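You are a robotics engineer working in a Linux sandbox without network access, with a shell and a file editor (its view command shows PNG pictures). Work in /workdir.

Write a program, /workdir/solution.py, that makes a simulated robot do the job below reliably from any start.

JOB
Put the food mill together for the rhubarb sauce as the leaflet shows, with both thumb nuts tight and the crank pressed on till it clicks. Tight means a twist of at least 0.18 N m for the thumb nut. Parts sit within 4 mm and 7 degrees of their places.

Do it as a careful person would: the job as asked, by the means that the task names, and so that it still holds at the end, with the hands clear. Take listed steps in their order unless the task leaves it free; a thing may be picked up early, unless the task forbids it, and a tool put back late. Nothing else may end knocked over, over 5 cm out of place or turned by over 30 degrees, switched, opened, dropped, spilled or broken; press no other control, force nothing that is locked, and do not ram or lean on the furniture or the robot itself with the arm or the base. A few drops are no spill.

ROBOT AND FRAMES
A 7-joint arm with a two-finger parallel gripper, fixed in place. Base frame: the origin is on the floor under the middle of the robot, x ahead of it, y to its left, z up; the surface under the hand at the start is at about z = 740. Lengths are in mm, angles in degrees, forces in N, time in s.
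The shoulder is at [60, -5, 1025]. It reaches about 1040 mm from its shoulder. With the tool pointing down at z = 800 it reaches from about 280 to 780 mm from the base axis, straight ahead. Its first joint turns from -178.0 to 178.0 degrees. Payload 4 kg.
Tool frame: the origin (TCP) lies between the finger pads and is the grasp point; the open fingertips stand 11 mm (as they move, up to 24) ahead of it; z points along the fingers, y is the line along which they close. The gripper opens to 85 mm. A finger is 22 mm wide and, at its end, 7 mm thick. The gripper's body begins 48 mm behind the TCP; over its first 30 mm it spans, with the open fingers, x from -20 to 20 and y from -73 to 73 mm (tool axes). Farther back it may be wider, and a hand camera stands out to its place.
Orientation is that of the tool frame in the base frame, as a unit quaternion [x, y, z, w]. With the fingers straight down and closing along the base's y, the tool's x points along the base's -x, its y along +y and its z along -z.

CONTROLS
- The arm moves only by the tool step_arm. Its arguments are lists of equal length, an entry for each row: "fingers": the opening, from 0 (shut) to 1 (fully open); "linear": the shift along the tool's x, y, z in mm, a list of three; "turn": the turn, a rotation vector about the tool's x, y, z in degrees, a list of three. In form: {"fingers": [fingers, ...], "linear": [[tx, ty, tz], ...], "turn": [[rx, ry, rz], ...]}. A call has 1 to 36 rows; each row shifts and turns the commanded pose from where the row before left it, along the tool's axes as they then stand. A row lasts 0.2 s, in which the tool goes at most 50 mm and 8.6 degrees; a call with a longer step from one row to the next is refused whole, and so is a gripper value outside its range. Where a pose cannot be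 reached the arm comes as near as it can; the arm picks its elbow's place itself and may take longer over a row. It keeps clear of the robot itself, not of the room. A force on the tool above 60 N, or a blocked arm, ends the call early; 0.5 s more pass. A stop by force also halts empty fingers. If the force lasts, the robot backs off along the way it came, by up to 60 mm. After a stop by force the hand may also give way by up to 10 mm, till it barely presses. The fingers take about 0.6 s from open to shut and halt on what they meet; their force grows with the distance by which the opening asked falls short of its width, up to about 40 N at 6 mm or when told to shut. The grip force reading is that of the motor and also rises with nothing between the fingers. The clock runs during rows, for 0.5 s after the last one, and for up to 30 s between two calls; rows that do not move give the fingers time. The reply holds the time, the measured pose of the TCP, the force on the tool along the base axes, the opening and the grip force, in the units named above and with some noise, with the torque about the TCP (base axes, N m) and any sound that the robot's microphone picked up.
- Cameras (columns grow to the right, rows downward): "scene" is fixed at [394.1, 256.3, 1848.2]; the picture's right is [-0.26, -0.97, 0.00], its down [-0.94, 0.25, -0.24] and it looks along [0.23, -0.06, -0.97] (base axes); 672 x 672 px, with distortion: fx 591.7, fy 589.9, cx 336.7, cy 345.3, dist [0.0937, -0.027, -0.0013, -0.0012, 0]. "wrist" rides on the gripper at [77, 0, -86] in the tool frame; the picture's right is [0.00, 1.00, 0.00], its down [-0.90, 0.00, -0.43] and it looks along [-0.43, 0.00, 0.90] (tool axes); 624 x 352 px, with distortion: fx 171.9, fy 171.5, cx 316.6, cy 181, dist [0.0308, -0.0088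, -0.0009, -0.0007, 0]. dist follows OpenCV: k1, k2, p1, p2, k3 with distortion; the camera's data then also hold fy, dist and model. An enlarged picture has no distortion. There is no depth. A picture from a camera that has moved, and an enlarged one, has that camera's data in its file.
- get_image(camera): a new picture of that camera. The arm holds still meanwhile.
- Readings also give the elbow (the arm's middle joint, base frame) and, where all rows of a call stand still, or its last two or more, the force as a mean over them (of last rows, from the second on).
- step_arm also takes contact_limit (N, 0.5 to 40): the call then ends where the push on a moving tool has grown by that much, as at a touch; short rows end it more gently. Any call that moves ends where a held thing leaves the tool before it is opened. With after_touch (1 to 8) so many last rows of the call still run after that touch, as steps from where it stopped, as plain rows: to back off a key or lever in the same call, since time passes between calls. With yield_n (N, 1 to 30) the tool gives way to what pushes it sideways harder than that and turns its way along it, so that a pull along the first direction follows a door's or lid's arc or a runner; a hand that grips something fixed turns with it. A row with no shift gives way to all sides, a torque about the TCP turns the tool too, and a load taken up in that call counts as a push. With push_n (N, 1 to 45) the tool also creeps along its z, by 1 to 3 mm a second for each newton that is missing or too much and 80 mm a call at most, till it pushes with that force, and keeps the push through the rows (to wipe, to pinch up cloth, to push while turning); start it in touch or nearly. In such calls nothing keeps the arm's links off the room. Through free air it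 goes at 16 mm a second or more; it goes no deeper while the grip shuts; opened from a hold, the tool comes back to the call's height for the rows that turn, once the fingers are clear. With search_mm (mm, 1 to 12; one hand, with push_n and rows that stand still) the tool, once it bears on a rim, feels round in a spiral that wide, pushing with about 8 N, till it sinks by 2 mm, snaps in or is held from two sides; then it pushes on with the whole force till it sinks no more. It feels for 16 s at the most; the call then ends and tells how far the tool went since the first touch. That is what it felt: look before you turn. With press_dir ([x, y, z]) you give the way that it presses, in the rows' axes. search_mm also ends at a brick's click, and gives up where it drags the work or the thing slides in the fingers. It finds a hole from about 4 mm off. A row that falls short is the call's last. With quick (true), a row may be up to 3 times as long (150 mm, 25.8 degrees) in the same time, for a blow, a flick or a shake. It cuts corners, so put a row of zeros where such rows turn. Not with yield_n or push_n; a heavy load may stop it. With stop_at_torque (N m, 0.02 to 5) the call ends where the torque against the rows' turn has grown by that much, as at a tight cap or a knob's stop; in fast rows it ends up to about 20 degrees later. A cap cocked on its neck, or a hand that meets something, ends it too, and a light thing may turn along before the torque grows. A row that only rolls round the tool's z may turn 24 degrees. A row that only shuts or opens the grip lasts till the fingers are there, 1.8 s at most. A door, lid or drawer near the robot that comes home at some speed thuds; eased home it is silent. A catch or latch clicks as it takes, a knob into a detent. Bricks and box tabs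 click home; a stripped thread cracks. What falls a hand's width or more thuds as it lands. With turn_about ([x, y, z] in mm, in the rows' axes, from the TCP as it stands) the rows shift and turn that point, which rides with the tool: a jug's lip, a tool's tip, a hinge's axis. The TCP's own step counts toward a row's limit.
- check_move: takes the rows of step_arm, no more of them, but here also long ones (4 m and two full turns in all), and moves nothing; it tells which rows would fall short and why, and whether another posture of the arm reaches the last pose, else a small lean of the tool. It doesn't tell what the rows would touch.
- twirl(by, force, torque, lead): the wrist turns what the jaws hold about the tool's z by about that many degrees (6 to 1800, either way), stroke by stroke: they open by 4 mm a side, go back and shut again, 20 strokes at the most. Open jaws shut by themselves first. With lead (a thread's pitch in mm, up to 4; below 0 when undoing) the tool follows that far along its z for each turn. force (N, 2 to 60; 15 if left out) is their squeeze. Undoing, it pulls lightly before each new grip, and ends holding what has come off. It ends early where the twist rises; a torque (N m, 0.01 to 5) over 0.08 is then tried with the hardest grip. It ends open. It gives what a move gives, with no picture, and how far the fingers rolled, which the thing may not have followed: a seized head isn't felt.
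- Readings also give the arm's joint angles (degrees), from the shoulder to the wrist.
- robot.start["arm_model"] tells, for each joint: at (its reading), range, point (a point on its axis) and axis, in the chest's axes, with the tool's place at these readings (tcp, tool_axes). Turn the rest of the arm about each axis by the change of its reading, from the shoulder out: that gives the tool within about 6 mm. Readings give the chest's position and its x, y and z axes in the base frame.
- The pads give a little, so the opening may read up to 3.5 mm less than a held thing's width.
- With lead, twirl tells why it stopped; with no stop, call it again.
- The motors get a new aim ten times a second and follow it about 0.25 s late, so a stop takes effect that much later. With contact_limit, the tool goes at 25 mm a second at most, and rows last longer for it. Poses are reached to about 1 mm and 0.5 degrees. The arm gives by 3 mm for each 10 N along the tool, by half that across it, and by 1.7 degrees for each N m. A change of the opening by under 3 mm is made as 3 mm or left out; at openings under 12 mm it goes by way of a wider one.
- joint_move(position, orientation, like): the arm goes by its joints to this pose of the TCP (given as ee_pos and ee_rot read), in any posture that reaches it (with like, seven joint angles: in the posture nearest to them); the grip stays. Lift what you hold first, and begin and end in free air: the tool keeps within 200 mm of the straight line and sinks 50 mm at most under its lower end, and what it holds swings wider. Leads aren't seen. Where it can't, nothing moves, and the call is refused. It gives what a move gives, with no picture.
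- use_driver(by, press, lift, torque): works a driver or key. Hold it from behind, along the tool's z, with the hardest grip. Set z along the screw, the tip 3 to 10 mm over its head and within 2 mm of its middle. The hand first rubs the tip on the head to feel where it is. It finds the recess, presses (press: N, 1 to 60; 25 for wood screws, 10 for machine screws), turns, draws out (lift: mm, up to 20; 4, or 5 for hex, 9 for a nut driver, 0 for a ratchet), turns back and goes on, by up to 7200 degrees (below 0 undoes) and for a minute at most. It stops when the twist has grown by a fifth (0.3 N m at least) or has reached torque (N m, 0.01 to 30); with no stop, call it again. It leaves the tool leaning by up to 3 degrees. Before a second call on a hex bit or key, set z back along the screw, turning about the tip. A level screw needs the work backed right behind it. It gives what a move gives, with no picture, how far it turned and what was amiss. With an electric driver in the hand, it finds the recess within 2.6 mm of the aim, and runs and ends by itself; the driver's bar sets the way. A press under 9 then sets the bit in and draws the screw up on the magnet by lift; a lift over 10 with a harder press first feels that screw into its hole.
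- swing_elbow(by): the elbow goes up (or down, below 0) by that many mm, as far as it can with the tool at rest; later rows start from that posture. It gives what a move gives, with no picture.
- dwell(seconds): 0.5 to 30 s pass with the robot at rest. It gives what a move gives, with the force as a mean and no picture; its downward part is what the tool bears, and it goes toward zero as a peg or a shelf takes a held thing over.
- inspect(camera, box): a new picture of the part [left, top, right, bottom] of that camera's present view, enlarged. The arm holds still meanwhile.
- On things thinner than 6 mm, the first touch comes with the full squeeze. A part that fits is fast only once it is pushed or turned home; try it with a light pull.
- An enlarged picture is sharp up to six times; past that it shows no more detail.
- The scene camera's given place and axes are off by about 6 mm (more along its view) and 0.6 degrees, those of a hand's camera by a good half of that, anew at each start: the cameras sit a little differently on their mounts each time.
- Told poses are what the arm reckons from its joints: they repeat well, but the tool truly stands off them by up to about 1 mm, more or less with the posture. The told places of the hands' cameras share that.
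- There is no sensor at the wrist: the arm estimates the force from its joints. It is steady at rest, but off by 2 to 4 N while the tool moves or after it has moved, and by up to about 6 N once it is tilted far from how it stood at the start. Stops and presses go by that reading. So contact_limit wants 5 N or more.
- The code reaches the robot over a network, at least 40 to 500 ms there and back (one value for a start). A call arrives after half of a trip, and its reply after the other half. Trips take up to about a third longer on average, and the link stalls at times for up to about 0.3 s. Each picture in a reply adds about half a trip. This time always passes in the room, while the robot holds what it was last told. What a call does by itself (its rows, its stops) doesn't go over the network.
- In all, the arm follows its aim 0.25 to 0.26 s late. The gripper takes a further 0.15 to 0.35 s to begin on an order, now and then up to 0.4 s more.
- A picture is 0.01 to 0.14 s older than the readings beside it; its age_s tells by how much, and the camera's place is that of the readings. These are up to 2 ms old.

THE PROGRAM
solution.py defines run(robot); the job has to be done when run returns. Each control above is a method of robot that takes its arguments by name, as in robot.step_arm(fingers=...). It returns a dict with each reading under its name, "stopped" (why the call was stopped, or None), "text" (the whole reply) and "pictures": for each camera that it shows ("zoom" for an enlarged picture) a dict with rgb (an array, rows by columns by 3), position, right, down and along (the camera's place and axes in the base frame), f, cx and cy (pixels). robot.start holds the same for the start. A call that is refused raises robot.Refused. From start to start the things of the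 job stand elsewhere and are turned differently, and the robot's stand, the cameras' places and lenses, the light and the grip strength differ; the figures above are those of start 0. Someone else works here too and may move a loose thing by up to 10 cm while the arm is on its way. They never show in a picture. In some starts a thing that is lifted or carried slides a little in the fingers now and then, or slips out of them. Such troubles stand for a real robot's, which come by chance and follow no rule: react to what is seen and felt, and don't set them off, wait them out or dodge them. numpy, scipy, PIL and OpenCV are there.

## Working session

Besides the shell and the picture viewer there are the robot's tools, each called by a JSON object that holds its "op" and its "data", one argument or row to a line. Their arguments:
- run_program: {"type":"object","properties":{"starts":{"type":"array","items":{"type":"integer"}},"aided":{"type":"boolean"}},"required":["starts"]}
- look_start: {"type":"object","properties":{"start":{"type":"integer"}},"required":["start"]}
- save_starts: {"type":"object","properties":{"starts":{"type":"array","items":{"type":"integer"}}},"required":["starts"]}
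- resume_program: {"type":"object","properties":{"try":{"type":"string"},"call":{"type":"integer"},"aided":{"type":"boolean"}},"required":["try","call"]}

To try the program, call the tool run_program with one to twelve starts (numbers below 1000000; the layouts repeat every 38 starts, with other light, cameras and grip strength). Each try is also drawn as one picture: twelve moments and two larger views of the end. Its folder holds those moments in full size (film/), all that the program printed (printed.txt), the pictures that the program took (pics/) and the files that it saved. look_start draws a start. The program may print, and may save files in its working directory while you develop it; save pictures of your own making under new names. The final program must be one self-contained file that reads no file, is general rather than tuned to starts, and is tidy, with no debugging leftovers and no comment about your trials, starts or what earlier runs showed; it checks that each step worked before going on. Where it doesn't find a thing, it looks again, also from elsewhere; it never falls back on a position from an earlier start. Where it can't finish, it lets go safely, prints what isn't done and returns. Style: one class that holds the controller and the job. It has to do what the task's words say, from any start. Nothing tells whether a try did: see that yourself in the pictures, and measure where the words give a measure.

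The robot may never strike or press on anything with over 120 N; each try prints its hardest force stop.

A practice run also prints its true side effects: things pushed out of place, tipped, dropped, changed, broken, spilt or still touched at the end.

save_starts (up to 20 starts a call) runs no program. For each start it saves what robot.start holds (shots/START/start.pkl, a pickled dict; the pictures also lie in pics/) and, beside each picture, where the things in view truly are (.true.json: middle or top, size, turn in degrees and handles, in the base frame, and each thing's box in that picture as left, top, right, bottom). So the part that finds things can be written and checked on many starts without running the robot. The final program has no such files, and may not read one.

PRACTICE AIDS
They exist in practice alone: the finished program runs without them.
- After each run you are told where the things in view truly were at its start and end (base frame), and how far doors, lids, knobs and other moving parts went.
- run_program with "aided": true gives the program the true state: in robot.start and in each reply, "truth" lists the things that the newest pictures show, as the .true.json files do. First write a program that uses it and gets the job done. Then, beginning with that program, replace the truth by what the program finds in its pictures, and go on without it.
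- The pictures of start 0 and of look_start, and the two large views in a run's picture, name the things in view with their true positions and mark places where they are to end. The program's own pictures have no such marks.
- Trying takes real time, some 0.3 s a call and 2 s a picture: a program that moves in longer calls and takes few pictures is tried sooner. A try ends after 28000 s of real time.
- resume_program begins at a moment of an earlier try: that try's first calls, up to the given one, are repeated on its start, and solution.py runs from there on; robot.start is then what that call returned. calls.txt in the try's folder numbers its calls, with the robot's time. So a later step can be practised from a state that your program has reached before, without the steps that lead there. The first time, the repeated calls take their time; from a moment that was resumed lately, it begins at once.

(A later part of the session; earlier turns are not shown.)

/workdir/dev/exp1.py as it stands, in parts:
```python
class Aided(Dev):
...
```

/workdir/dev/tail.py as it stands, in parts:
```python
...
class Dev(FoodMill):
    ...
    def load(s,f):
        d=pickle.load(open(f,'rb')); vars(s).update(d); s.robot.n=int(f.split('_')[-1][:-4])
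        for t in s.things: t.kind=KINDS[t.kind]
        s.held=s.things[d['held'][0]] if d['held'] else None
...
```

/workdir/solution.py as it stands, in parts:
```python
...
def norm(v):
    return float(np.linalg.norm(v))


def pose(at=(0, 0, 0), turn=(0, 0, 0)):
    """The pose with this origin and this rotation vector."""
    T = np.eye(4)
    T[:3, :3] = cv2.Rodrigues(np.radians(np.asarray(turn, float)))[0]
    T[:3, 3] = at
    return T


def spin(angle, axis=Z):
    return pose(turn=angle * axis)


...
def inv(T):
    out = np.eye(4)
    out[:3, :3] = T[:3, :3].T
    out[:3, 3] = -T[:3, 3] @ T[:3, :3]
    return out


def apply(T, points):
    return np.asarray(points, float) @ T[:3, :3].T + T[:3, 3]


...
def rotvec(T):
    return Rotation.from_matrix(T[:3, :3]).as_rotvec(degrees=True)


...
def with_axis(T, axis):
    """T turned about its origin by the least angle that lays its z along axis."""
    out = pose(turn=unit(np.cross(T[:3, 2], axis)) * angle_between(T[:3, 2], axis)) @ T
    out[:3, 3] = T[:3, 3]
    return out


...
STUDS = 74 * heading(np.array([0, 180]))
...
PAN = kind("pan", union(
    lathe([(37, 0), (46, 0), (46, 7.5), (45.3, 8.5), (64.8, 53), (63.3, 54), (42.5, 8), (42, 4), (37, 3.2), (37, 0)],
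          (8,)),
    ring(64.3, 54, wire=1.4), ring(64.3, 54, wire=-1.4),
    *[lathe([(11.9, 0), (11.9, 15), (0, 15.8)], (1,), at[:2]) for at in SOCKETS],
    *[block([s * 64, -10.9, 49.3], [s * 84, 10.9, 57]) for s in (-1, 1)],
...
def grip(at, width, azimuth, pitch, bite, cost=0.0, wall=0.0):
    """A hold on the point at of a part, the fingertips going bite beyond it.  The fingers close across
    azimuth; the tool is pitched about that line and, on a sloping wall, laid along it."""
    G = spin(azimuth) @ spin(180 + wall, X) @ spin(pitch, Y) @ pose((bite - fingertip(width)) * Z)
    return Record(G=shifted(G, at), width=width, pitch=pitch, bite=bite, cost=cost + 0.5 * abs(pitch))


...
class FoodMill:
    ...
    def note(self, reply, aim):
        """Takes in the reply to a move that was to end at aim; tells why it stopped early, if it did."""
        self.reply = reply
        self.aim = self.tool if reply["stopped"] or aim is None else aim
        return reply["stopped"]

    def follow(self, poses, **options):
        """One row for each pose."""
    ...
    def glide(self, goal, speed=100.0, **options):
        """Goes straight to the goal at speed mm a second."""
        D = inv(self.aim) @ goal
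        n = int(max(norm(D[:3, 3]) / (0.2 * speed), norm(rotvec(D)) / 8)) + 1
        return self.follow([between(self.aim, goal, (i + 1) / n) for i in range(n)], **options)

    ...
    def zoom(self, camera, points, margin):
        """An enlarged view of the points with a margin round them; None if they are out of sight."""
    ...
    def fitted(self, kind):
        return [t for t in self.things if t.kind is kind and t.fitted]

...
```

```bash
cd /workdir && cat src/g_mill.py
```

```text
# ---------------------------------------------------------------- the controller and the job

class FoodMill:
    """Finds the parts, plans holds and paths, and assembles the mill.  A step that goes wrong raises
    RuntimeError; it is then begun anew from what the cameras show."""

    def __init__(self, robot):
        self.robot, self.reply = robot, robot.start
        self.aim, self.asked_opening = self.tool, 85.0
        self.lenses = robot.start["pictures"]
        self.wrist_mount = inv(self.tool) @ self.camera_pose(self.lenses["wrist"])
        self.corrections = {"wrist": np.eye(4), "scene": np.eye(4)}
        self.things, self.done = [], []
        self.held, self.in_hand = None, None
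        self.wall, self.leaflet = -370.0, np.zeros((0, 3))

    # ------------------------------------------------------------ moving

    @property
    def tool(self):
        return pose(self.reply["ee_pos"], Rotation.from_quat(self.reply["ee_rot"]).as_rotvec(degrees=True))

    @property
    def opening(self):
        return float(np.clip(self.reply["width"], 0, 85))

    def note(self, reply, aim):
        """Takes in the reply to a move that was to end at aim; tells why it stopped early, if it did."""
        self.reply = reply
        self.aim = self.tool if reply["stopped"] or aim is None else aim
        return reply["stopped"]

    def follow(self, poses, **options):
        """One row for each pose."""
        for first in range(0, len(poses), 36):
            chunk = poses[first:first + 36]
            steps = [inv(A) @ B for A, B in zip([self.aim] + chunk, chunk)]
            stopped = self.note(self.robot.step_arm(
                fingers=[self.asked_opening / 85] * len(steps), linear=[D[:3, 3].round(4).tolist() for D in steps],
                turn=[rotvec(D).round(4).tolist() for D in steps], **options), chunk[-1])
            if stopped:
                return stopped
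        return None

    def glide(self, goal, speed=100.0, **options):
        """Goes straight to the goal at speed mm a second."""
        D = inv(self.aim) @ goal
        n = int(max(norm(D[:3, 3]) / (0.2 * speed), norm(rotvec(D)) / 8)) + 1
        return self.follow([between(self.aim, goal, (i + 1) / n) for i in range(n)], **options)

    def set_fingers(self, opening):
        self.asked_opening = float(opening)
        self.follow([self.aim] * 2)

    def obstacles(self, without=None):
        clouds = [apply(t.T, t.kind.shape.cloud) for t in self.things if t is not without and t is not self.held]
        return cKDTree(np.concatenate(clouds + [self.leaflet, np.zeros((1, 3))]))

    def clearance(self, T, opening, obstacles, load=None):
        """The least gap, up to 25, between the room and the hand at T with the points load in it."""
        gripper = hand(round(opening))
        corners = apply(T, np.r_[gripper.cloud, CAMERA_BOX.cloud])
        gap = min(25, corners[:, 2].min() - TABLE, corners[:, 1].min() - self.wall, wrist_of(T)[1] - 70 - self.wall)
        points = apply(inv(T), obstacles.data)
        points = points[(np.abs(points - [30, 0, -130]) < [95, 100, 180]).all(1)]
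        gap = min(gap, box_gap(np.r_[gripper.boxes, CAMERA_BOX.boxes], points))
        if load is not None:
            points = apply(T, load)
            gap = min(gap, points[:, 2].min() - TABLE, obstacles.query(points, distance_upper_bound=25)[0].min())
        return gap

    @staticmethod
    def raised(T, level):
        """T lifted to the level, and drawn in toward the shoulder as far as that takes."""
        T = shifted(T, max(level - T[2, 3], 0) * Z)
        for _ in range(40):
            span = wrist_of(T) - SHOULDER
            if posture(T) is not None or norm(span[:2]) < 300:
                break
            T = shifted(T, -8 * unit(span * [1, 1, 0]))
        return T

    def route(self, goal):
        """Poses that lead to the goal through free air when the joints go evenly from one to the next."""
        obstacles = self.obstacles()
        load = apply(self.in_hand, self.held.kind.shape.cloud[::3]) if self.held else None
        ends = [(T[:3, 3], self.clearance(T, self.opening, obstacles, load)) for T in (self.tool, goal)]

        def free(A, qa, B, qb):
            offset = A[:3, 3] - tool_at(qa)[:3, 3]
            for s in spread(max(np.abs(qb - qa).max() * 3, norm(B[:3, 3] - A[:3, 3])), 14):
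                T = shifted(tool_at(qa + s * (qb - qa)), (1 - s) * offset)
                need = min(22, *[gap - 3 + 0.15 * norm(T[:3, 3] - at) for at, gap in ends])
                if self.clearance(T, self.opening, obstacles, load) < need:
                    return False
            return True

        for level in (0, 880, 940, 1000, 1060, 1120, 1180):
            path = [self.raised(T, level) for T in (self.tool, goal) if T[2, 3] < level - 10] + [goal]
            stops = [(self.tool, np.array(self.reply["joint angles"]))] + [(T, posture(T)) for T in path]
            if all(q is not None for _, q in stops) and all(free(*a, *b) for a, b in zip(stops, stops[1:])):
                return path
        raise RuntimeError("no free way for the hand")

    def travel(self, goal):
        for T in self.route(goal):
            try:
                stopped = self.note(self.robot.joint_move(
                    position=T[:3, 3].tolist(), orientation=Rotation.from_matrix(T[:3, :3]).as_quat().tolist(),
                    like=posture(T).tolist()), T)
            except self.robot.Refused:
                stopped = self.glide(T)
            if stopped:
                raise RuntimeError(stopped)
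        self.note(self.robot.dwell(seconds=0.5), self.aim)

    def park(self):
        """Takes the arm out of the scene camera's way."""
        self.travel(pose([40, 340, 1060], 95 * Z) @ spin(180, X))

    # ------------------------------------------------------------ looking

    @staticmethod
    def camera_pose(picture):
        return frame(picture["position"], picture["down"], picture["along"])

    def eye(self, camera, tool=None):
        told = (self.camera_pose(self.lenses[camera]) if camera == "scene"
                else (self.tool if tool is None else tool) @ self.wrist_mount)
        return told @ self.corrections[camera]

    def zoom(self, camera, points, margin):
        """An enlarged view of the points with a margin round them; None if they are out of sight."""
        lens = self.lenses[camera]
        local = apply(inv(self.eye(camera)), np.reshape(points, (-1, 3)))
        flat = np.clip(local / np.maximum(local[:, 2:], 20), -2, 2) * [1, 1, 0] + Z
        matrix = np.array([[lens["f"], 0, lens["cx"]], [0, lens.get("fy", lens["f"]), lens["cy"]], Z])
        pixels = cv2.projectPoints(flat, 0 * Z, 0 * Z, matrix, np.array(lens.get("dist", [0] * 5), float))[0][:, 0]
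        pad, size = margin * lens["f"] / max(local[:, 2].mean(), 20), lens["rgb"].shape[1::-1]
        low, high = np.clip(pixels.min(0) - pad, 0, size), np.clip(pixels.max(0) + pad, 0, size)
        if (high - low).min() < 12:
            return None
        picture = self.robot.inspect(camera=camera, box=[int(v) for v in (*low, *high)])["pictures"]["zoom"]
        return Record(rgb=picture["rgb"], T=self.camera_pose(picture) @ self.corrections[camera], f=picture["f"],
                      centre=np.array([picture["cx"], picture["cy"]]), camera=camera, fields={},
                      doubt=0.25 if camera == "wrist" else 1.5, others=[(hand(round(self.opening)), self.tool)])

    def screens(self, part, eye, tool):
        """The things that may stand between the eye and the part, with their poses."""
        middle, out = apply(part.T, part.kind.middle), []
        for thing in self.things:
            T = tool @ self.in_hand if thing is self.held else thing.T
            aside = norm(np.cross(apply(T, thing.kind.middle) - middle, unit(eye - middle)))
            if thing is not part and thing.kind.radius < 150 and aside < thing.kind.radius + part.kind.radius:
                out.append((thing.kind.shape, T))
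        return out

    def view_of(self, part, camera="wrist", margin=12):
        least = (45 if camera == "scene" else 30) - part.kind.radius
        view = self.zoom(camera, apply(part.T, part.kind.shape.cloud[::5]), max(margin, least))
        if view:
            view.others += self.screens(part, view.T[:3, 3], self.tool)
        return view

    def outlook(self, part, earlier):
        """A pose of the hand that shows much of the part, from another side than the earlier views."""
        kind, obstacles = part.kind, self.obstacles()
        middle = apply(part.T, kind.middle)
        load = apply(self.in_hand, self.held.kind.shape.cloud[::3]) if self.held else None
        base = pose(middle, bearing(middle - SHOULDER) * Z)
        ahead, options = 85 + 0.9 * kind.radius + (2 * self.held.kind.radius if self.held else 0), []
        for lean, roll, aside in itertools.product((0, 15, 30, 45), range(-135, 136, 45), (-0.4, 0, 0.4)):
            T = base @ spin(-lean, Y) @ spin(roll) @ spin(180, X) @ pose([-45 - 50 * bool(self.held), aside * ahead, -ahead])
            q = posture(T)
            if q is not None:
                sight = self.eye("wrist", T)[:3, 3] - middle
                apart = min([angle_between(sight, v.T[:3, 3] - middle) for v in earlier], default=35)
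                options.append((0.5 * lean + np.abs(q - self.reply["joint angles"]).max() / 8 + 3 * max(32 - apart, 0)
                                + abs(angle_between(sight, Z) - 20), T))
        best = (np.inf, None)
        for cost, T in sorted(options, key=lambda option: option[0]):
            if cost < best[0] and self.clearance(T, self.opening, obstacles, load) > 20:
                eye = self.eye("wrist", T)[:3, 3]
                seen = len(contours(kind.shape, part.T, eye, self.screens(part, eye, T))[0])
                cost += 100 * (1 - seen / len(contours(kind.shape, part.T, eye)[0]))
                best = min(best, (cost, T), key=lambda option: option[0])
        if best[1] is None:
            raise RuntimeError(f"no place from which to look at the {kind.name}")
        return best[1]

    def measure(self, part, guesses=(), slack=(10,) * 6):
        """Fixes the part's pose from two views of the hand's camera; tells whether it is there."""
        views = []
        for _ in range(2):
            self.travel(self.outlook(part, views))
            views.append(self.view_of(part))
        part.views = views + [v for v in part.views if v.camera == "scene"]
        T, share = max((fit(part.kind, T, part.views, slack, reaches) for T in guesses or [part.T]
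                        for reaches in ((6, 5, 4, 3, 2, 1.2, 0.8), (2, 1.5, 1, 0.8))), key=lambda pair: pair[1])
        if share > 0.5:
            part.T = T
        return share > 0.5

    def calibrate_cameras(self):
        """Works out how the cameras sit on their mounts, with the sieve's holes as the target."""
        disc = self.spot(DISC)
        middle, obstacles = apply(disc.T, DISC.middle), self.obstacles()
        base, views = pose(middle, bearing(middle - SHOULDER) * Z), list(disc.views)
        for roll, lean, at in ((135, 0, (20, 0, 90)), (70, 30, (40, 0, 130)), (45, 0, (20, 50, 200)),
                               (-45, 0, (20, 0, 90)), (-70, 30, (40, 0, 130)), (-135, 0, (20, -50, 160))):
            poses = [base @ spin(-lean - more, Y) @ spin(roll) @ spin(180, X) @ pose(np.negative(at))
                     for more in (0, -10, 10, 20, 30)]
            poses = [T for T in poses if posture(T) is not None and self.clearance(T, self.opening, obstacles) > 20]
            if poses:
                self.travel(poses[0])
                views.append(self.view_of(disc, margin=22))
        result = calibrate(views, disc.T)
        if result is None:
            raise RuntimeError("the views of the sieve disc do not agree")
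        disc.T, self.corrections = result

    def check_hold(self):
        """Makes sure that the part is in the fingers, and measures how it sits there."""
        part = self.held
        if self.opening < part.grip.width - 5 or self.opening < 0.3:
            raise RuntimeError(f"the {part.kind.name} is not in the fingers")
        part.T = self.tool @ self.in_hand
        view, pads = self.view_of(part), self.tool @ pose(14 * Z)
        view.doubt = 0.01
        slack = (3, 1, 3, 4, 6, 3) if part.kind is BOWL or part.kind is PAN else (3, 0.3, 3, 1, 6, 1)
        starts = [pads @ pose(slide * Z, swing * Y) @ inv(pads) @ part.T
                  for slide, swing in ((0, 0), (4, 0), (8, 0), (0, -8), (0, 8))]
        fits = [fit(part.kind, T, [view], slack, (3, 2, 1.2, 0.8, 0.5), part.T, pads) for T in starts]
        T, share = max(fits, key=lambda pair: pair[1] + 0.02 * (pair is fits[0]))
        if share < 0.5:
            raise RuntimeError(f"the {part.kind.name} does not sit in the fingers as it should")
        part.T, self.in_hand = T, inv(self.tool) @ T

    def check_mill(self, base):
        """Looks from where the hand is whether the mill still stands where it stood."""
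        view = self.view_of(base)
        view.doubt = 0.01
        T, share = fit(base.kind, base.T, [view], (5, 5, 0.2, 0.05, 0.05, 3), (5, 3, 2, 1.2, 0.8))
        if share < 0.45:
            raise RuntimeError("the mill is not where it was")
        if max(mismatch(base.kind, T, base.T)) > 0.8:
            self.move_mill(T @ inv(base.T))

    def move_mill(self, D):
        for thing in self.things:
            if thing.fitted:
                thing.T = D @ thing.T

    def fitted(self, kind):
        return [t for t in self.things if t.kind is kind and t.fitted]

    # ------------------------------------------------------------ taking and setting down

    def ease(self, T, opening, retreat, obstacles, gap):
        """The cost of working with the hand at T and leaving by retreat; inf where it cannot."""
        poses = [shifted(T, s * retreat) for s in (0, 0.25, 0.5, 1)]
        postures = [posture(P) for P in poses]
        if any(q is None for q in postures) or np.abs(postures[0] - postures[-1]).max() > 40:
            return np.inf
        room = min(self.clearance(P, opening, obstacles) for P in poses)
        if room < gap:
            return np.inf
        stretch = max(norm(wrist_of(P) - SHOULDER) for P in poses)
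        return (max(stretch - 705, 0) + 4 * max(3 - room, 0) + max(abs(postures[0][6]) - 110, 0) / 5
                + max(30 - postures[0][5], 0))

    def plan_hold(self, part, grips, goals, rise):
        """The easiest (grip, index of the goal) that takes the part where it lies to one of the goals."""
        kind, obstacles, placings = part.kind, self.obstacles(part), {}

        def lean(T):
            return (180 - tilt_of(T)) ** 2 / 60

        def placing(g):
            best = (np.inf, None)
            G = g.G if kind.period else spin(-bearing(g.G[:3, 1])) @ g.G
            key = G.round(1).astype(np.float32).__add__(0).tobytes()
            for i, goal in enumerate(() if key in placings else goals):
                if lean(goal @ G) < best[0] - 1:
                    cost = lean(goal @ G) + self.ease(goal @ G, g.width + 12, rise * Z, obstacles, 0.8)
                    best = min(best, (cost, i), key=lambda option: option[0])
            return placings.setdefault(key, best) + (G,)

        best = (np.inf, None, None, None)
        for g in sorted(grips, key=lambda g: g.cost + lean(part.T @ g.G) + lean(goals[0] @ g.G)):
            T = part.T @ g.G
            if g.cost + lean(T) + lean(goals[0] @ g.G) >= best[0] - 1:
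                break
            if tilt_of(T) < 100 or box_gap(hand(round(g.width + 6)).boxes, apply(inv(g.G), kind.shape.cloud)) < 1.2:
                continue
            cost = g.cost + lean(T) + self.ease(T, g.width + 13, -45 * T[:3, 2], obstacles, 1.2)
            if cost < best[0]:
                extra, index, G = placing(g)
                best = min(best, (cost + extra, g, index, G), key=lambda option: option[0])
        _, g, index, G = best
        if g is None:
            return None
        part.T = part.T @ g.G @ inv(G)
        return Record(**vars(g) | {"G": G, "goal": index})

    def take(self, part, grip):
        kind = part.kind
        self.set_fingers(grip.width + 13)
        self.travel(part.T @ grip.G @ pose(-45 * Z))
        view = self.view_of(part)
        T = fit(kind, part.T, [view] + part.views, (5,) * 6, (1.5, 1, 0.8))[0]
        view.doubt = 0.01
        T, share = fit(kind, T, [view], (1, 1, 0.2, 0.05, 0.05, 0.05), (1.2, 0.8))
        if share < 0.5:
            raise RuntimeError(f"the {kind.name} is no longer where it was")
        part.T = T
        if self.glide(T @ grip.G, 25, contact_limit=10):
            raise RuntimeError(f"the fingers met something on their way to the {kind.name}")
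        in_hand = inv(self.tool) @ T
        self.set_fingers(0)
        self.held, self.in_hand, part.grip, part.views = part, in_hand, grip, []
        self.glide(shifted(self.aim, 18 * Z), 40)
        self.glide(self.raised(self.aim, self.aim[2, 3] + 25))
        self.check_hold()

    def let_go(self):
        part = self.held
        part.T = self.tool @ self.in_hand
        self.set_fingers(part.grip.width + 12)
        self.held = None
        if part.kind is BOWL or part.kind is PAN:
            self.glide(self.aim @ pose(-45 * Z), 60)
        else:
            self.glide(self.raised(self.aim, self.aim[2, 3] + 30), 60)
            self.glide(self.aim @ pose(-40 * Z))

    def free_spots(self, part):
        """Upright poses for the part on the boards, well away from edges and other things."""
        points = self.obstacles(part).data
        clutter = cKDTree(points[points[:, 2] > BOARD + 2, :2])
        spots = np.concatenate([apply(t.T, [[x, y, 8] for x in range(-100, 101, 25) for y in range(-80, 81, 20)])
                                for t in self.things if t.kind is PARTS_BOARD or t.kind is PAN_BOARD])
        room = clutter.query(spots[:, :2])[0]
        cost = (np.abs(np.linalg.norm((spots - SHOULDER)[:, :2], axis=1) - 540) / 4 - np.minimum(room, 110)
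                + np.linalg.norm(spots - part.T[:3, 3], axis=1) / 20)
        chosen = []
        for i in np.argsort(cost):
            if room[i] > part.kind.radius + 25 and all(norm(spots[i] - other) > 90 for other in chosen):
                chosen.append(spots[i])
        return [pose(spot, yaw * Z) @ pose(part.kind.middle * [-1, -1, 0])
                for spot in chosen[:3] for yaw in range(0, 360, 20)]

    def stand_up(self, part):
        """Sets a part that lies or leans upright on a board."""
        spots = self.free_spots(part)
        grip = self.plan_hold(part, righting_grips(part.kind), spots, 40)
        if grip is None:
            raise RuntimeError(f"no way to take hold of the {part.kind.name}")
        self.take(part, grip)
        spot = spots[grip.goal]
        self.travel(shifted(spot, 35 * Z) @ inv(self.in_hand))
        self.check_hold()
        self.glide(shifted(spot, 5 * Z) @ inv(self.in_hand), 25, contact_limit=8)
        self.glide(shifted(spot, -0.8 * Z) @ inv(self.in_hand), 6, contact_limit=6)
        self.let_go()

    # ------------------------------------------------------------ the job

    def install(self, kind, places, base, entry, push=10):
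        """Fits one part.  places() gives the poses that it may take on the part base; it begins to
        engage entry above them and goes home under push newtons."""
        part = self.locate(kind)
        for _ in range(3):
            grip = self.plan_hold(part, fitting_grips(kind), places(), entry + 22) if tilt_of(part.T) < 55 else None
            if grip:
                break
            self.stand_up(part)
            if not self.measure(part):
                raise RuntimeError(f"the {kind.name} did not stay upright")
        else:
            raise RuntimeError(f"no way to take hold of the {kind.name}")
        self.take(part, grip)

        def over(height):
            return places()[grip.goal] @ pose(height * Z) @ inv(self.in_hand)

        self.travel(over(entry + 20))
        self.check_mill(base)
        self.check_hold()
        self.glide(over(entry + 3), 25, contact_limit=8)
        self.glide(over(entry - 6), 6, contact_limit=8)
        if kind is NUT:
            return part
        self.glide(over(4), 20, contact_limit=push)
        self.glide(over(-2), 6, contact_limit=push)
        self.let_go()
        self.measure(part)
        print(kind.name, "off by", mismatch(kind, part.T, places()[grip.goal]), (inv(places()[grip.goal]) @ part.T)[:3, 3])
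        part.fitted = True
        return part
```

```bash
cd /workdir && cat dev/tail.py dev/exp1.py dev/lib.py; ls runs; ls runs/006_start18 | head -50
```

```text
# ======== dev harness
import pickle,time,os,sys
np.set_printoptions(suppress=True,precision=2,linewidth=200)
KINDS={k.name:k for k in (STAND,BOWL,LEG,PAN,DISC,PADDLE,SPRING,BRIDGE,NUT,CRANK,PARTS_BOARD,PAN_BOARD)}
T0=time.time()
def P6(T): return np.r_[T[:3,3],rotvec(T)]
class Spy:
    def __init__(s,r): s.r=r; s.n=0; s.start=r.start; s.Refused=r.Refused; s.truth=r.start.get('truth',[])
    def __getattr__(s,name):
        def f(**k):
            who=[x for x in (sys._getframe(i).f_code.co_name for i in (1,2,3)) if x not in('follow','glide')][0]
            try: o=getattr(s.r,name)(**k)
            except s.Refused as e: print('  #REFUSED',name,e); raise
            s.n+=1
            if 'truth' in o: s.truth=o['truth']
            if name not in('inspect','dwell','get_image','check_move'):
                ex=[l for l in o['text'].split('\n') if not l.startswith(('clock','ee_','contact_f','ft_t','width','gripper_f','joint','elbow','chest'))]
                print(f"  #{s.n} {who} t{o['clock']:.0f} p{o['ee_pos']} F{o['contact_force']} M{o['ft_torque']} w{o['width']} g{o['gripper_force']}",{a:b for a,b in k.items() if not isinstance(b,list)} or '',ex or '')
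            return o
        return f
_fit=fit
FITS=[]
def fit(kind,T,views,*a,**k):
    r=_fit(kind,T,views,*a,**k); FITS.append((kind,T,views,r)); del FITS[:-30]; return r
def draw(v,kind,T):
    im=v.rgb[:,:,::-1].copy(); _,px,_=outline_in(v,kind.shape,T,v.others)
    for u in px: cv2.circle(im,(int(u[0]*8),int(u[1]*8)),5,(0,255,0),-1,cv2.LINE_AA,3)
    return im
class Dev(FoodMill):
    def __init__(s,robot):
        super().__init__(Spy(robot)); os.makedirs('v',exist_ok=True)
    def report(s,tag,last=False):
        if not FITS: return
        kind,T0_,views,(T,share)=FITS[-1] if last else max(FITS,key=lambda f:f[3][1])
        print(f'@{s.robot.n} {tag} {kind.name} share {share:.2f} at',apply(T,kind.middle),f'tilt {tilt_of(T):.1f} yaw {bearing(T[:3,0]):.1f} moved',np.array(mismatch(kind,T,FITS[0][1])),f'rt {time.time()-T0:.0f}')
        for i,v in enumerate(views[:2]): cv2.imwrite(f'v/{s.robot.n:04d}_{tag}_{kind.name[-4:].strip()}{i}.jpg',draw(v,kind,T))
        pickle.dump((kind.name,FITS[0][1],T,s.tool,[Record(**vars(v)|dict(fields={},rgb=cv2.imencode('.png',v.rgb)[1],others=[(solid(o.cones,o.boxes),P) for o,P in v.others])) for v in views]),open(f'v/{s.robot.n:04d}_{tag}.pkl','wb'))
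    def save(s,tag):
        d={k:v for k,v in vars(s).items() if k not in('robot','reply','things','held')}
        d['things']=[Record(**vars(t)|dict(kind=t.kind.name,views=[])) for t in s.things]; d['held']=[i for i,t in enumerate(s.things) if t is s.held]
        pickle.dump(d,open(f'state_{s.robot.n}.pkl','wb')); print(f'== {tag} call {s.robot.n} rt {time.time()-T0:.0f}')
    def load(s,f):
        d=pickle.load(open(f,'rb')); vars(s).update(d); s.robot.n=int(f.split('_')[-1][:-4])
        for t in s.things: t.kind=KINDS[t.kind]
        s.held=s.things[d['held'][0]] if d['held'] else None
def _wrap(name,last):
    def f(s,*a,**k):
        if name=='check_hold' and sys._getframe(1).f_code.co_name=='take': s.report('pre',True)
        FITS.clear()
        try: return getattr(FoodMill,name)(s,*a,**k)
        finally:
            s.report(name.replace('check_',''),last); FITS.clear()
            if name=='check_hold' and s.held: print('   in hand vs plan',P6(pose(-14*Z)@s.in_hand@s.held.grip.G@pose(14*Z)),'pitch',s.held.grip.pitch,'bite',s.held.grip.bite)
    setattr(Dev,name,f)
for _n,_l in (('measure',0),('check_hold',0),('check_mill',0),('take',1)): _wrap(_n,_l)
class Aided(Dev):
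    def spot(s,kind):
        part=[t for t in s.things if t.kind is kind and not t.fitted][0]; return part
    def locate(s,kind):
        part=s.spot(kind); assert s.measure(part,part.guesses); return part
    def seed(s,w):
        s.things=[]
        for t in s.robot.start['truth']:
            k=[k for n,k in KINDS.items() if t['name'].endswith(n)]
            if not k: continue
            k=k[0]; c=np.array(t['centre'])
            if 'board' in k.name:
                s.things.append(Record(kind=k,T=pose([*c[:2],740],(t['yaw']+90)*Z),fitted=False,views=[])); s.wall=c[1]-300; continue
            if k is PAN: c=c-9*heading(t['yaw']+90)
            p=Record(kind=k,T=pose(c-k.middle),fitted=k is STAND,views=[])
            if w<20 or k is DISC:
                v=s.zoom('scene',c,k.radius+30); r=recognise(k,v,c,rest_turns(k),w); p.T=r[0][0]; p.views=[v]; p.guesses=[T for T,_ in r]
                print(k.name,apply(p.T,k.middle)-c,t['tilt'],[(round(tilt_of(T)),round(x,2)) for T,x in r],round(time.time()-T0))
            s.things.append(p)
def run(robot):
    m=Aided(robot); m.park(); m.seed(25); m.calibrate_cameras(); print({k:P6(v) for k,v in m.corrections.items()},m.spot(DISC).T[:3,3])
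    m.park(); m.seed(10)
    stand=m.fitted(STAND)[0]; m.measure(stand,slack=(10,10,1,.1,.1,5)); m.save('stand')
    rnd=lambda T:[T@spin(a) for a in range(0,360,15)]
    m.install(BOWL,lambda:rnd(stand.T@pose(10*Z)),stand,12); m.save('bowl')
    for at in SOCKETS: m.install(LEG,lambda:rnd(stand.T@pose(at+10*Z)),stand,20); m.save('leg')
    pan=m.install(PAN,lambda:[stand.T@pose(84*Z,a*Z) for a in (0,120,240)],stand,11); m.save('pan')
    disc=m.install(DISC,lambda:rnd(pan.T@pose(4*Z)),pan,50); m.save('disc')
    pad=m.install(PADDLE,lambda:[pan.T@pose(7*Z,a*Z) for a in (0,180)],pan,50); m.save('paddle')
    m.install(SPRING,lambda:rnd(pad.T@pose(28*Z)),pan,63); m.save('spring')
    m.install(BRIDGE,lambda:[pan.T@pose(57*Z,a*Z) for a in (0,180)],pan,41); m.save('bridge')
    m.install(NUT,lambda:rnd(pan.T@pose(STUDS[0]+64*Z)),pan,8); m.save('nut')
import glob,pickle,json,sys,time
for _f in sorted(glob.glob('/workdir/src/*.py')): exec(compile(open(_f).read(),_f,'exec'))
np.set_printoptions(suppress=True,precision=2,linewidth=200)
def tile(ims,cols,out,labels=None):
    h=max(i.shape[0] for i in ims);w=max(i.shape[1] for i in ims)
    o=np.zeros((h*((len(ims)+cols-1)//cols),w*cols,3),np.uint8)
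    for k,i in enumerate(ims):
        i=np.ascontiguousarray(i[:,:,::-1])
        if labels: cv2.putText(i,str(labels[k]),(3,15),0,.5,(0,0,0),3);cv2.putText(i,str(labels[k]),(3,15),0,.5,(0,255,255),1)
        o[h*(k//cols):h*(k//cols)+i.shape[0],w*(k%cols):w*(k%cols)+i.shape[1]]=i
    cv2.imwrite(out,o)
def mkview(pic,cam,mounts=None):
    T=pose(pic['position']); T[:3,:3]=np.c_[pic['right'],pic['down'],pic['along']]
    T=frame(T[:3,3],T[:3,1],T[:3,2])
    if mounts: T=T@mounts[cam]
    return Record(rgb=pic['rgb'],T=T,f=pic['f'],centre=np.array([pic['cx'],pic['cy']]),fields={},others=[],camera=cam,doubt=.3 if cam=='wrist' else 2)
def overlay(v,shape,T,sc=1,crop=None,others=None):
    im=cv2.resize(v.rgb,None,fx=sc,fy=sc,interpolation=cv2.INTER_CUBIC)
    _,px,_=outline_in(v,shape,T,v.others if others is None else others); px=(px+.5)*sc-.5
    for u in np.round(px).astype(int):
        if 0<=u[0]<im.shape[1]-1 and 0<=u[1]<im.shape[0]-1:
            im[u[1],u[0]]=(0,255,0)
            if sc>1.2: cv2.circle(im,(int(u[0]),int(u[1])),1,(0,255,0),-1)
    if crop and len(px):
        lo=np.maximum(px.min(0)-crop,0).astype(int);hi=np.maximum((px.max(0)+crop).astype(int),lo+5); im=im[lo[1]:hi[1],lo[0]:hi[0]]
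    return im
001_start0
003_start1
003_start11
003_start15
003_start17
003_start2
003_start3
003_start5
003_start9
004_start18
005_start18
006_start18
calls.txt
film
film.png
pics
printed.txt
solution.py
state_107.pkl
state_141.pkl
state_175.pkl
state_209.pkl
state_243.pkl
state_276.pkl
state_312.pkl
state_346.pkl
state_369.pkl
state_42.pkl
state_75.pkl
v
```

```bash
cd /workdir && grep -v "^  #" runs/006_start18/printed.txt | cut -c1-170 | tail -130
```

```text
sieve disc [ 0.91 -7.46 -0.16] 0 [(0, 0.92), (11, 0.53), (15, 0.49), (16, 0.46), (21, 0.43)] 6
{'wrist': array([-2.97,  2.76, -5.5 ,  0.08,  0.3 , -0.01]), 'scene': array([-0.38, -3.22, -1.77,  0.1 , -0.28,  0.06])} [537.6  -58.59 748.12]
stand [-0.01 -1.24  0.46] 0 [(0, 0.85), (0, 0.47), (0, 0.44), (0, 0.43), (0, 0.43)] 51
leg [ 0.98  0.28 -0.25] 0 [(0, 0.8)] 52
leg [ 1.17 -0.06 -0.29] 0 [(0, 0.81)] 53
leg [ 1.4  -0.15 -0.5 ] 0 [(0, 0.79)] 54
bowl [1.45 0.07 0.26] 0 [(0, 0.95)] 55
pan [ 1.97 -0.55 -0.48] 0 [(0, 0.79), (0, 0.66), (1, 0.62), (0, 0.59), (1, 0.54)] 56
sieve disc [-0.33 -0.68  0.23] 0 [(0, 0.92), (16, 0.49), (16, 0.46), (19, 0.44), (22, 0.41)] 58
paddle [-0.41 -0.29  1.26] 0 [(0, 0.96), (0, 0.71), (0, 0.67), (10, 0.58)] 64
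spring [-0.69 -0.31  0.23] 0 [(3, 0.92), (15, 0.88), (23, 0.64)] 67
bridge [-0.89 -0.9   0.35] 0 [(0, 0.9), (0, 0.26), (0, 0.23), (0, 0.23), (0, 0.23)] 69
thumb nut [-0.38 -0.19  0.24] 0 [(5, 0.95), (8, 0.83)] 70
thumb nut [-0.09 -1.48 -0.02] 0 [(14, 0.88), (3, 0.83), (27, 0.8)] 72
crank [-0.97 -0.59 -0.23] 81 [(79, 0.81), (101, 0.68), (80, 0.54)] 76
@42 measure stand share 0.85 at [511.54 108.67 754.97] tilt 0.0 yaw 32.1 moved [0.67 0.08] rt 85
== stand call 42 rt 86
@48 measure bowl share 0.95 at [368.43 379.22 770.61] tilt 0.2 yaw -9.9 moved [1.48 0.16] rt 93
@56 pre bowl share 0.90 at [368.83 379.28 770.8 ] tilt 0.1 yaw 0.6 moved [0.45 0.06] rt 108
@57 hold bowl share 0.84 at [367.12 378.79 811.31] tilt 1.8 yaw 0.6 moved [3.16 1.57] rt 109
   in hand vs plan [ 0.12 -1.35  1.2   1.42 -0.41 -0.01] pitch 0 bite 11
@62 mill stand share 0.80 at [511.66 108.8  755.29] tilt 0.0 yaw 32.0 moved [0.36 0.14] rt 125
@63 hold bowl share 0.89 at [511.45 109.13 805.04] tilt 0.7 yaw 167.0 moved [0.44 0.57] rt 126
   in hand vs plan [ 0.06 -0.91  0.79  1.63  0.11  0.07] pitch 0 bite 11
@75 measure bowl share 0.95 at [512.18 108.52 774.99] tilt 0.3 yaw 169.0 moved [0.45 0.41] rt 142
bowl off by (2.125341401332713, 0.3219123960111493) [-0.57  0.09  2.02]
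== bowl call 75 rt 142
@81 measure leg share 0.83 at [399.78 258.54 790.51] tilt 0.2 yaw -2.9 moved [1.59 0.05] rt 148
@89 pre leg share 0.89 at [400.04 257.94 790.57] tilt 0.2 yaw -94.3 moved [0.66 0.05] rt 162
@90 hold leg share 0.82 at [399.85 257.6  831.98] tilt 0.4 yaw -94.3 moved [2.29 0.25] rt 163
   in hand vs plan [ 0.59 -0.28  1.64  0.18  0.12 -0.13] pitch 0 bite 12
@93 mill stand share 0.78 at [512.06 108.82 755.  ] tilt 0.0 yaw 32.5 moved [0.54 0.39] rt 174
@94 hold leg share 0.86 at [474.86 168.01 831.61] tilt 0.5 yaw 32.0 moved [0.55 0.43] rt 176
   in hand vs plan [ 0.23 -0.18  2.16  0.25  0.54 -0.12] pitch 0 bite 12
@107 measure leg share 0.96 at [475.45 168.31 794.77] tilt 0.1 yaw 30.1 moved [1.65 0.19] rt 195
leg off by (2.5463210047930636, 0.1311473696296437) [ 1.18 -0.36  2.26]
== leg call 107 rt 195
@113 measure leg share 0.80 at [450.22 257.8  790.67] tilt 0.1 yaw 4.7 moved [1.76 0.25] rt 201
@121 pre leg share 0.87 at [450.27 258.02 790.71] tilt 0.1 yaw -86.6 moved [0.23 0.04] rt 211
@122 hold leg share 0.83 at [449.89 258.2  832.85] tilt 0.3 yaw -86.6 moved [1.01 0.31] rt 212
   in hand vs plan [-0.4  -0.17  0.79  0.15  0.41 -0.  ] pitch 0 bite 12
@127 mill stand share 0.77 at [511.97 108.81 755.13] tilt 0.1 yaw 32.2 moved [0.48 0.08] rt 222
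@128 hold leg share 0.86 at [477.99  46.7  832.75] tilt 0.2 yaw 167.4 moved [0.51 0.19] rt 223
   in hand vs plan [-0.12  0.17  0.62 -0.02  0.33 -0.03] pitch 0 bite 12
@141 measure leg share 0.94 at [478.29  47.15 794.54] tilt 0.2 yaw 168.9 moved [0.7  0.17] rt 239
leg off by (2.204746153962478, 0.19090227395187478) [ 0.7  -0.3   2.12]
== leg call 141 rt 239
@147 measure leg share 0.85 at [500.19 258.   790.71] tilt 0.5 yaw -5.3 moved [1.9  0.35] rt 246
@155 pre leg share 0.90 at [500.55 257.92 790.48] tilt 0.5 yaw -95.3 moved [0.43 0.14] rt 256
@156 hold leg share 0.83 at [499.25 257.69 832.72] tilt 0.1 yaw -95.4 moved [1.08 0.42] rt 257
   in hand vs plan [-0.09 -0.05  0.85 -0.25 -0.26 -0.02] pitch 0 bite 12
@161 mill stand share 0.74 at [511.86 108.84 754.86] tilt 0.0 yaw 32.4 moved [0.38 0.26] rt 269
@162 hold leg share 0.83 at [581.71 111.03 831.72] tilt 0.4 yaw 32.1 moved [0.7  0.47] rt 271
   in hand vs plan [-0.28  0.11  1.56  0.09  0.06 -0.02] pitch 0 bite 12
@175 measure leg share 0.94 at [581.43 111.31 794.63] tilt 0.3 yaw 31.1 moved [1.59 0.22] rt 287
leg off by (2.1717426550117045, 0.3264447444514624) [-0.21  0.24  2.17]
== leg call 175 rt 287
@181 measure pan share 0.80 at [577.88 438.67 784.34] tilt 0.2 yaw -176.6 moved [1.84 0.15] rt 295
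@190 pre pan share 0.71 at [577.85 438.41 783.71] tilt 0.2 yaw -176.6 moved [0.68 0.16] rt 310
@191 hold pan share 0.67 at [577.42 438.81 824.95] tilt 1.7 yaw -176.2 moved [2.53 1.48] rt 311
   in hand vs plan [-0.17 -0.19  0.27  1.11 -0.59 -0.74] pitch 0 bite 14
@196 mill stand share 0.61 at [511.56 108.82 755.03] tilt 0.0 yaw 31.9 moved [0.17 0.17] rt 326
@197 hold pan share 0.64 at [511.78 108.96 890.35] tilt 1.5 yaw 32.7 moved [0.85 1.52] rt 327
   in hand vs plan [-1.25 -0.12  0.75  1.28  0.9  -0.49] pitch 0 bite 14
@209 measure pan share 0.79 at [511.5  108.47 860.49] tilt 0.4 yaw 31.8 moved [0.67 0.75] rt 348
pan off by (0.5389294351445655, 0.4821595581618581) [ 0.07 -0.23  0.52]
== pan call 209 rt 348
@215 measure sieve disc share 0.89 at [537.47 -58.55 759.73] tilt 0.2 yaw -1.6 moved [0.55 0.26] rt 356
@223 pre sieve disc share 0.93 at [537.91 -58.76 759.91] tilt 0.2 yaw -92.7 moved [0.52 0.12] rt 371
@224 hold sieve disc share 0.93 at [538.01 -59.05 802.5 ] tilt 0.2 yaw -92.7 moved [0.77 0.11] rt 372
   in hand vs plan [-0.48  0.24 -0.15  0.07 -0.29 -0.02] pitch 0 bite 9
@229 mill pan share 0.77 at [511.88 108.18 860.55] tilt 0.3 yaw 32.0 moved [0.48 0.23] rt 385
@230 hold sieve disc share 0.89 at [511.33 108.27 909.6 ] tilt 0.9 yaw 31.6 moved [0.57 0.53] rt 386
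   in hand vs plan [-0.2   0.12  0.35  0.13 -0.82 -0.01] pitch 0 bite 9
@243 measure sieve disc share 0.88 at [512.42 107.85 840.73] tilt 0.8 yaw 27.4 moved [0.21 1.23] rt 406
sieve disc off by (1.2413512627442334, 1.1196571401009394) [ 0.14 -0.87  0.74]
== disc call 243 rt 406
@249 measure paddle share 0.94 at [369.86 -42.38 793.56] tilt 0.1 yaw 79.8 moved [0.75 0.1 ] rt 414
@257 pre paddle share 0.94 at [369.95 -42.13 793.42] tilt 0.0 yaw 79.8 moved [0.3  0.03] rt 424
@258 hold paddle share 0.89 at [369.56 -42.36 836.18] tilt 0.4 yaw 79.7 moved [1.2  0.46] rt 425
   in hand vs plan [-0.03 -0.32  0.68  0.3  -0.21 -0.05] pitch 0 bite 12
@262 mill pan share 0.73 at [512.54 108.16 860.65] tilt 0.3 yaw 32.2 moved [1.1  0.43] rt 436
@263 hold paddle share 0.87 at [511.32 109.09 948.12] tilt 0.3 yaw 32.3 moved [1.41 0.69] rt 438
   in hand vs plan [ 0.59 -0.2  -0.66  0.08 -0.69 -0.5 ] pitch 0 bite 12
@276 measure paddle share 0.92 at [513.53 108.09 877.26] tilt 0.1 yaw 31.9 moved [1.27 0.57] rt 459
paddle off by (1.0958761090129276, 0.49223692323474577) [ 0.59 -0.53  0.1 ]
== paddle call 276 rt 459
@282 measure spring share 0.85 at [ 427.75 -196.83  758.46] tilt 2.7 yaw 3.4 moved [1.03 0.1 ] rt 466
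@290 pre spring share 0.78 at [ 427.88 -196.35  758.47] tilt 2.7 yaw 73.4 moved [0.5  0.19] rt 481
@291 hold spring share 0.69 at [ 429.34 -197.01  799.42] tilt 2.6 yaw 73.3 moved [2.37 0.34] rt 481
   in hand vs plan [-2.06  0.24  3.58 -0.19  2.85  0.16] pitch 0 bite 8
@296 mill pan share 0.76 at [511.93 108.06 860.63] tilt 0.3 yaw 32.0 moved [0.62 0.25] rt 505
@297 hold spring share 0.69 at [513.81 107.93 954.48] tilt 0.3 yaw 32.1 moved [0.6  0.45] rt 506
   in hand vs plan [-2.23  0.32  2.91  0.    3.04  0.12] pitch 0 bite 8
@312 measure spring share 0.72 at [512.38 109.68 871.55] tilt 1.0 yaw 29.4 moved [2.79 1.15] rt 535
spring off by (2.12037418768922, 1.0642212737009147) [0.07 2.01 0.79]
== spring call 312 rt 535
@318 measure bridge share 0.95 at [ 619.49 -170.89  758.86] tilt 0.2 yaw 89.8 moved [0.63 0.13] rt 542
@326 pre bridge share 0.97 at [ 619.46 -170.66  759.04] tilt 0.3 yaw 89.8 moved [0.3  0.05] rt 557
@327 hold bridge share 0.81 at [ 619.58 -170.82  801.14] tilt 1.2 yaw 89.8 moved [1.1  1.18] rt 558
   in hand vs plan [ 0.14 -0.08  0.89 -0.1  -1.19  0.2 ] pitch 0 bite 7
@332 mill pan share 0.71 at [512.34 107.77 860.78] tilt 0.3 yaw 32.4 moved [0.46 0.22] rt 571
@333 hold bridge share 0.87 at [512.81 108.07 947.32] tilt 1.1 yaw 32.4 moved [1.51 0.79] rt 572
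   in hand vs plan [ 0.22  0.26 -0.59 -0.04 -0.4   0.17] pitch 0 bite 7
@346 measure bridge share 0.77 at [512.77 108.79 885.91] tilt 0.9 yaw 32.4 moved [1.04 0.54] rt 595
bridge off by (1.1353798102704584, 0.7401082447034992) [0.65 0.3  0.86]
== bridge call 346 rt 595
@352 measure thumb nut share 0.87 at [ 358.56 -188.7   755.83] tilt 1.2 yaw 3.0 moved [0.66 3.84] rt 602
@360 pre thumb nut share 0.83 at [ 358.67 -188.36  755.68] tilt 0.4 yaw 62.9 moved [0.38 0.96] rt 617
@361 hold thumb nut share 0.83 at [ 357.64 -188.89  798.81] tilt 2.0 yaw 62.8 moved [1.24 2.31] rt 618
   in hand vs plan [-0.06 -0.32  0.18  0.45  2.    0.12] pitch 0 bite 6
@366 mill pan share 0.70 at [512.39 108.36 860.29] tilt 0.3 yaw 32.0 moved [0.44 0.22] rt 640
@367 hold thumb nut share 0.79 at [575.25 147.47 924.34] tilt 1.7 yaw 32.4 moved [0.31 2.02] rt 641
   in hand vs plan [-0.72 -0.16  0.47  0.41  6.02  0.1 ] pitch 0 bite 6
== nut call 369 rt 647
```

```bash
cd /workdir && grep " install " runs/006_start18/printed.txt | cut -c1-230
```

```text
(no output)
```

View /workdir/runs/006_start18/film.png

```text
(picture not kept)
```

```bash
cd /workdir && grep "^  #" runs/006_start18/printed.txt | grep -E "contact_limit" | cut -c1-200 | sed "s/'contact_limit'/cl/; s/, /,/g" | head -70
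```

```text
  #53 f t143 p[317.9,378.4,796.8] F[1.3,0.7,1.3] M[-0.25,0.21,0.12] w16.7 g0.1 {cl: 10} 
  #64 f t166 p[560.8,97.5,814.5] F[0.9,2.3,-1.9] M[-0.48,0.23,0.2] w5.4 g35.0 {cl: 8} 
  #65 f t169 p[561.1,97.5,805.6] F[1.2,1.5,-1.0] M[-0.34,0.1,0.09] w5.4 g34.8 {cl: 8} 
  #66 f t170 p[561.4,97.6,803.4] F[0.9,1.6,-0.9] M[-0.24,0.17,0.22] w5.4 g34.6 {cl: 10} 
  #67 f t172 p[562.0,97.4,801.6] F[-0.5,1.1,6.7] M[-0.32,0.3,0.14] w5.4 g34.4 {cl: 10} 
  #86 f t210 p[399.2,257.5,831.6] F[1.1,1.4,1.3] M[-0.19,0.18,0.21] w26.9 g0.1 {cl: 10} 
  #95 f t229 p[474.4,167.7,859.7] F[1.2,1.2,1.0] M[-0.27,0.26,0.12] w13.9 g36.0 {cl: 8} 
  #96 f t231 p[475.1,167.8,850.6] F[1.2,1.5,0.8] M[-0.34,0.19,0.24] w13.9 g35.5 {cl: 8} 
  #97 f t233 p[475.0,167.7,840.7] F[1.0,1.1,0.7] M[-0.13,0.25,-0.01] w13.9 g36.2 {cl: 10} 
  #98 f t235 p[475.3,167.7,837.1] F[0.8,0.8,6.6] M[-0.42,0.34,0.3] w13.9 g36.2 {cl: 10} 
  #118 f t269 p[450.5,257.6,832.3] F[1.4,0.8,1.0] M[-0.26,0.17,0.15] w26.5 g0.1 {cl: 10} 
  #129 f t289 p[478.7,46.5,857.6] F[1.9,0.6,0.6] M[-0.22,0.47,0.18] w13.9 g35.6 {cl: 8} 
  #130 f t292 p[479.0,46.4,848.7] F[1.3,1.4,1.3] M[-0.36,0.3,0.06] w13.9 g36.0 {cl: 8} 
  #131 f t294 p[479.5,46.3,838.6] F[0.4,0.0,0.2] M[-0.21,0.14,0.15] w13.9 g35.8 {cl: 10} 
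  #132 f t296 p[479.1,46.8,836.7] F[-0.7,1.1,6.6] M[-0.31,0.16,0.16] w13.9 g35.5 {cl: 10} 
  #152 f t334 p[499.6,257.5,832.5] F[1.0,0.3,1.2] M[-0.27,0.22,0.23] w26.5 g0.1 {cl: 10} 
  #163 f t356 p[581.1,111.7,858.6] F[1.8,1.0,1.3] M[-0.08,0.24,0.07] w13.9 g35.7 {cl: 8} 
  #164 f t359 p[581.3,111.3,850.1] F[2.3,0.9,0.4] M[-0.29,0.34,0.25] w13.9 g35.5 {cl: 8} 
  #165 f t360 p[581.4,111.0,839.9] F[1.4,1.5,1.2] M[-0.3,0.11,0.2] w13.9 g36.0 {cl: 10} 
  #166 f t362 p[581.7,111.4,836.4] F[-0.1,1.3,4.4] M[-0.21,0.23,0.26] w13.9 g35.3 {cl: 10} 
  #187 f t401 p[521.7,466.6,799.7] F[0.9,-0.5,2.9] M[-0.14,0.43,0.05] w16.3 g0.0 {cl: 10} 
  #198 f t422 p[575.0,109.6,891.2] F[2.1,1.8,-2.6] M[-0.41,0.29,0.09] w3.7 g32.2 {cl: 8} 
  #199 f t425 p[576.1,109.4,882.6] F[1.5,1.0,-2.4] M[-0.2,0.29,-0.18] w3.7 g32.5 {cl: 8} 
  #200 f t426 p[576.2,109.7,882.1] F[1.5,0.9,-2.1] M[-0.18,0.32,-0.17] w3.7 g32.3 {cl: 10} 
  #201 f t428 p[576.0,109.6,877.2] F[1.4,2.2,0.5] M[-0.43,0.34,0.13] w3.7 g33.0 {cl: 10} 
  #220 f t468 p[538.4,-58.4,777.2] F[0.3,1.6,1.4] M[-0.35,0.04,0.01] w24.8 g0.1 {cl: 10} 
  #231 f t489 p[510.5,108.4,910.6] F[0.5,-0.1,1.0] M[-0.05,0.33,0.12] w11.9 g36.0 {cl: 8} 
  #232 f t492 p[510.8,108.6,902.5] F[1.8,0.5,-0.2] M[-0.07,0.43,0.22] w11.9 g35.8 {cl: 8} 
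  #233 f t495 p[511.5,108.4,862.8] F[0.9,0.4,0.7] M[-0.27,0.31,0.02] w11.9 g36.2 {cl: 10} 
  #234 f t497 p[512.1,108.0,858.7] F[1.0,1.2,4.2] M[-0.39,0.4,0.04] w11.9 g36.2 {cl: 10} 
  #254 f t532 p[369.8,-42.6,838.0] F[0.6,1.4,1.2] M[-0.35,0.09,0.07] w23.5 g0.1 {cl: 10} 
  #264 f t551 p[511.1,108.0,974.1] F[1.4,1.8,0.1] M[-0.45,0.41,0.11] w11.6 g36.0 {cl: 8} 
  #265 f t553 p[510.9,107.6,965.3] F[1.8,1.9,0.9] M[-0.4,0.42,0.15] w11.6 g35.7 {cl: 8} 
  #266 f t556 p[511.7,107.6,925.6] F[1.7,0.2,0.4] M[-0.13,0.24,0.14] w11.6 g36.3 {cl: 10} 
  #267 f t558 p[512.5,108.0,922.5] F[0.8,1.0,6.5] M[-0.31,0.43,0.01] w11.6 g35.5 {cl: 10} 
  #287 f t602 p[426.7,-196.4,776.7] F[0.0,1.5,0.6] M[-0.5,0.11,-0.01] w30.9 g0.1 {cl: 10} 
  #298 f t631 p[511.2,110.2,957.3] F[0.8,1.4,0.7] M[-0.28,0.15,0.16] w18.4 g35.7 {cl: 8} 
  #299 f t634 p[511.7,110.8,949.2] F[1.3,1.3,1.3] M[-0.29,0.4,-0.01] w18.4 g36.0 {cl: 8} 
  #300 f t637 p[511.8,111.0,895.8] F[1.7,1.2,1.5] M[-0.47,0.32,0.09] w18.4 g35.5 {cl: 10} 
  #301 f t640 p[511.2,111.7,889.8] F[2.7,2.0,1.7] M[-0.4,0.64,0.17] w18.4 g35.7 {cl: 10} 
  #323 f t682 p[619.2,-171.1,775.9] F[0.7,0.9,1.6] M[-0.36,0.26,0.24] w35.7 g0.1 {cl: 10} 
  #334 f t702 p[511.4,108.1,945.3] F[-0.1,2.0,-0.9] M[-0.45,0.21,0.05] w22.1 g35.3 {cl: 8} 
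  #335 f t705 p[511.7,108.1,936.5] F[0.5,1.4,1.1] M[-0.4,0.17,0.16] w22.1 g35.9 {cl: 8} 
  #336 f t708 p[511.9,108.4,904.8] F[0.9,0.4,0.6] M[-0.27,0.34,0.14] w22.1 g36.1 {cl: 10} 
  #337 f t710 p[512.8,108.5,903.1] F[0.4,0.9,7.0] M[-0.3,0.51,0.01] w22.1 g36.0 {cl: 10} 
  #357 f t752 p[358.4,-187.7,775.2] F[1.0,1.0,0.5] M[-0.24,0.19,0.21] w38.4 g0.1 {cl: 10} 
  #368 f t782 p[573.0,149.5,928.2] F[2.2,0.7,0.5] M[-0.19,0.38,-0.01] w23.5 g35.9 {cl: 8} 
  #369 f t784 p[574.3,149.5,923.8] F[1.7,1.5,8.1] M[-0.37,0.65,0.09] w23.5 g35.8 {cl: 8} 
```

```bash
cd /workdir && sed -i 's/for i in (1,2,3)) if x not in/for i in (2,3,4)) if x not in/' dev/tail.py && python - <<'E'
s=open('dev/exp1.py').read()
open('dev/aided.py','w').write(s[:s.index('def run(')])
E
cat > dev/exp2.py <<'E'
def run(robot):
    m=Aided(robot); m.load('/workdir/runs/006_start18/state_369.pkl'); m.robot.n=367; m.aim=m.tool
    pan=m.fitted(PAN)[0]; nut=m.held
    m.in_hand=inv(nut.grip.G)
    def shot(tag):
        v=m.zoom('wrist',apply(pan.T,STUDS[0]+72*Z),30); cv2.imwrite(f'z_{m.robot.n}_{tag}.png',v.rgb[:,:,::-1])
        print([ (t['name'],t['centre'],t['yaw'],t['tilt']) for t in m.robot.truth if 'nut' in t['name'] or 'bridge' in t['name']])
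    best=min((pan.T@pose(STUDS[0]+64*Z)@spin(a) for a in range(0,360,15)),key=lambda P:norm(rotvec(inv(P@nut.grip.G)@m.tool)))
    over=lambda h:with_axis(best,Z)@pose(h*Z)@nut.grip.G
    m.glide(over(12),25); shot('above')
    m.glide(over(7),5,contact_limit=6); shot('on')
    print(m.reply['joint angles'])
    for i in range(3):
        m.follow([m.aim@spin(15*(k+1)) for k in range(4)],push_n=4); shot('turn')
        print(m.reply['joint angles'])
    r=m.robot.twirl(by=720,force=15,lead=1.0,torque=0.25); print(r['text']); m.note(r,None); shot('tw')
    r=m.robot.twirl(by=720,force=15,lead=1.0,torque=0.25); print(r['text']); m.note(r,None); shot('tw')
E
cat src/*.py dev/tail.py dev/aided.py dev/exp2.py > solution.py
```

```text
(no output)
```

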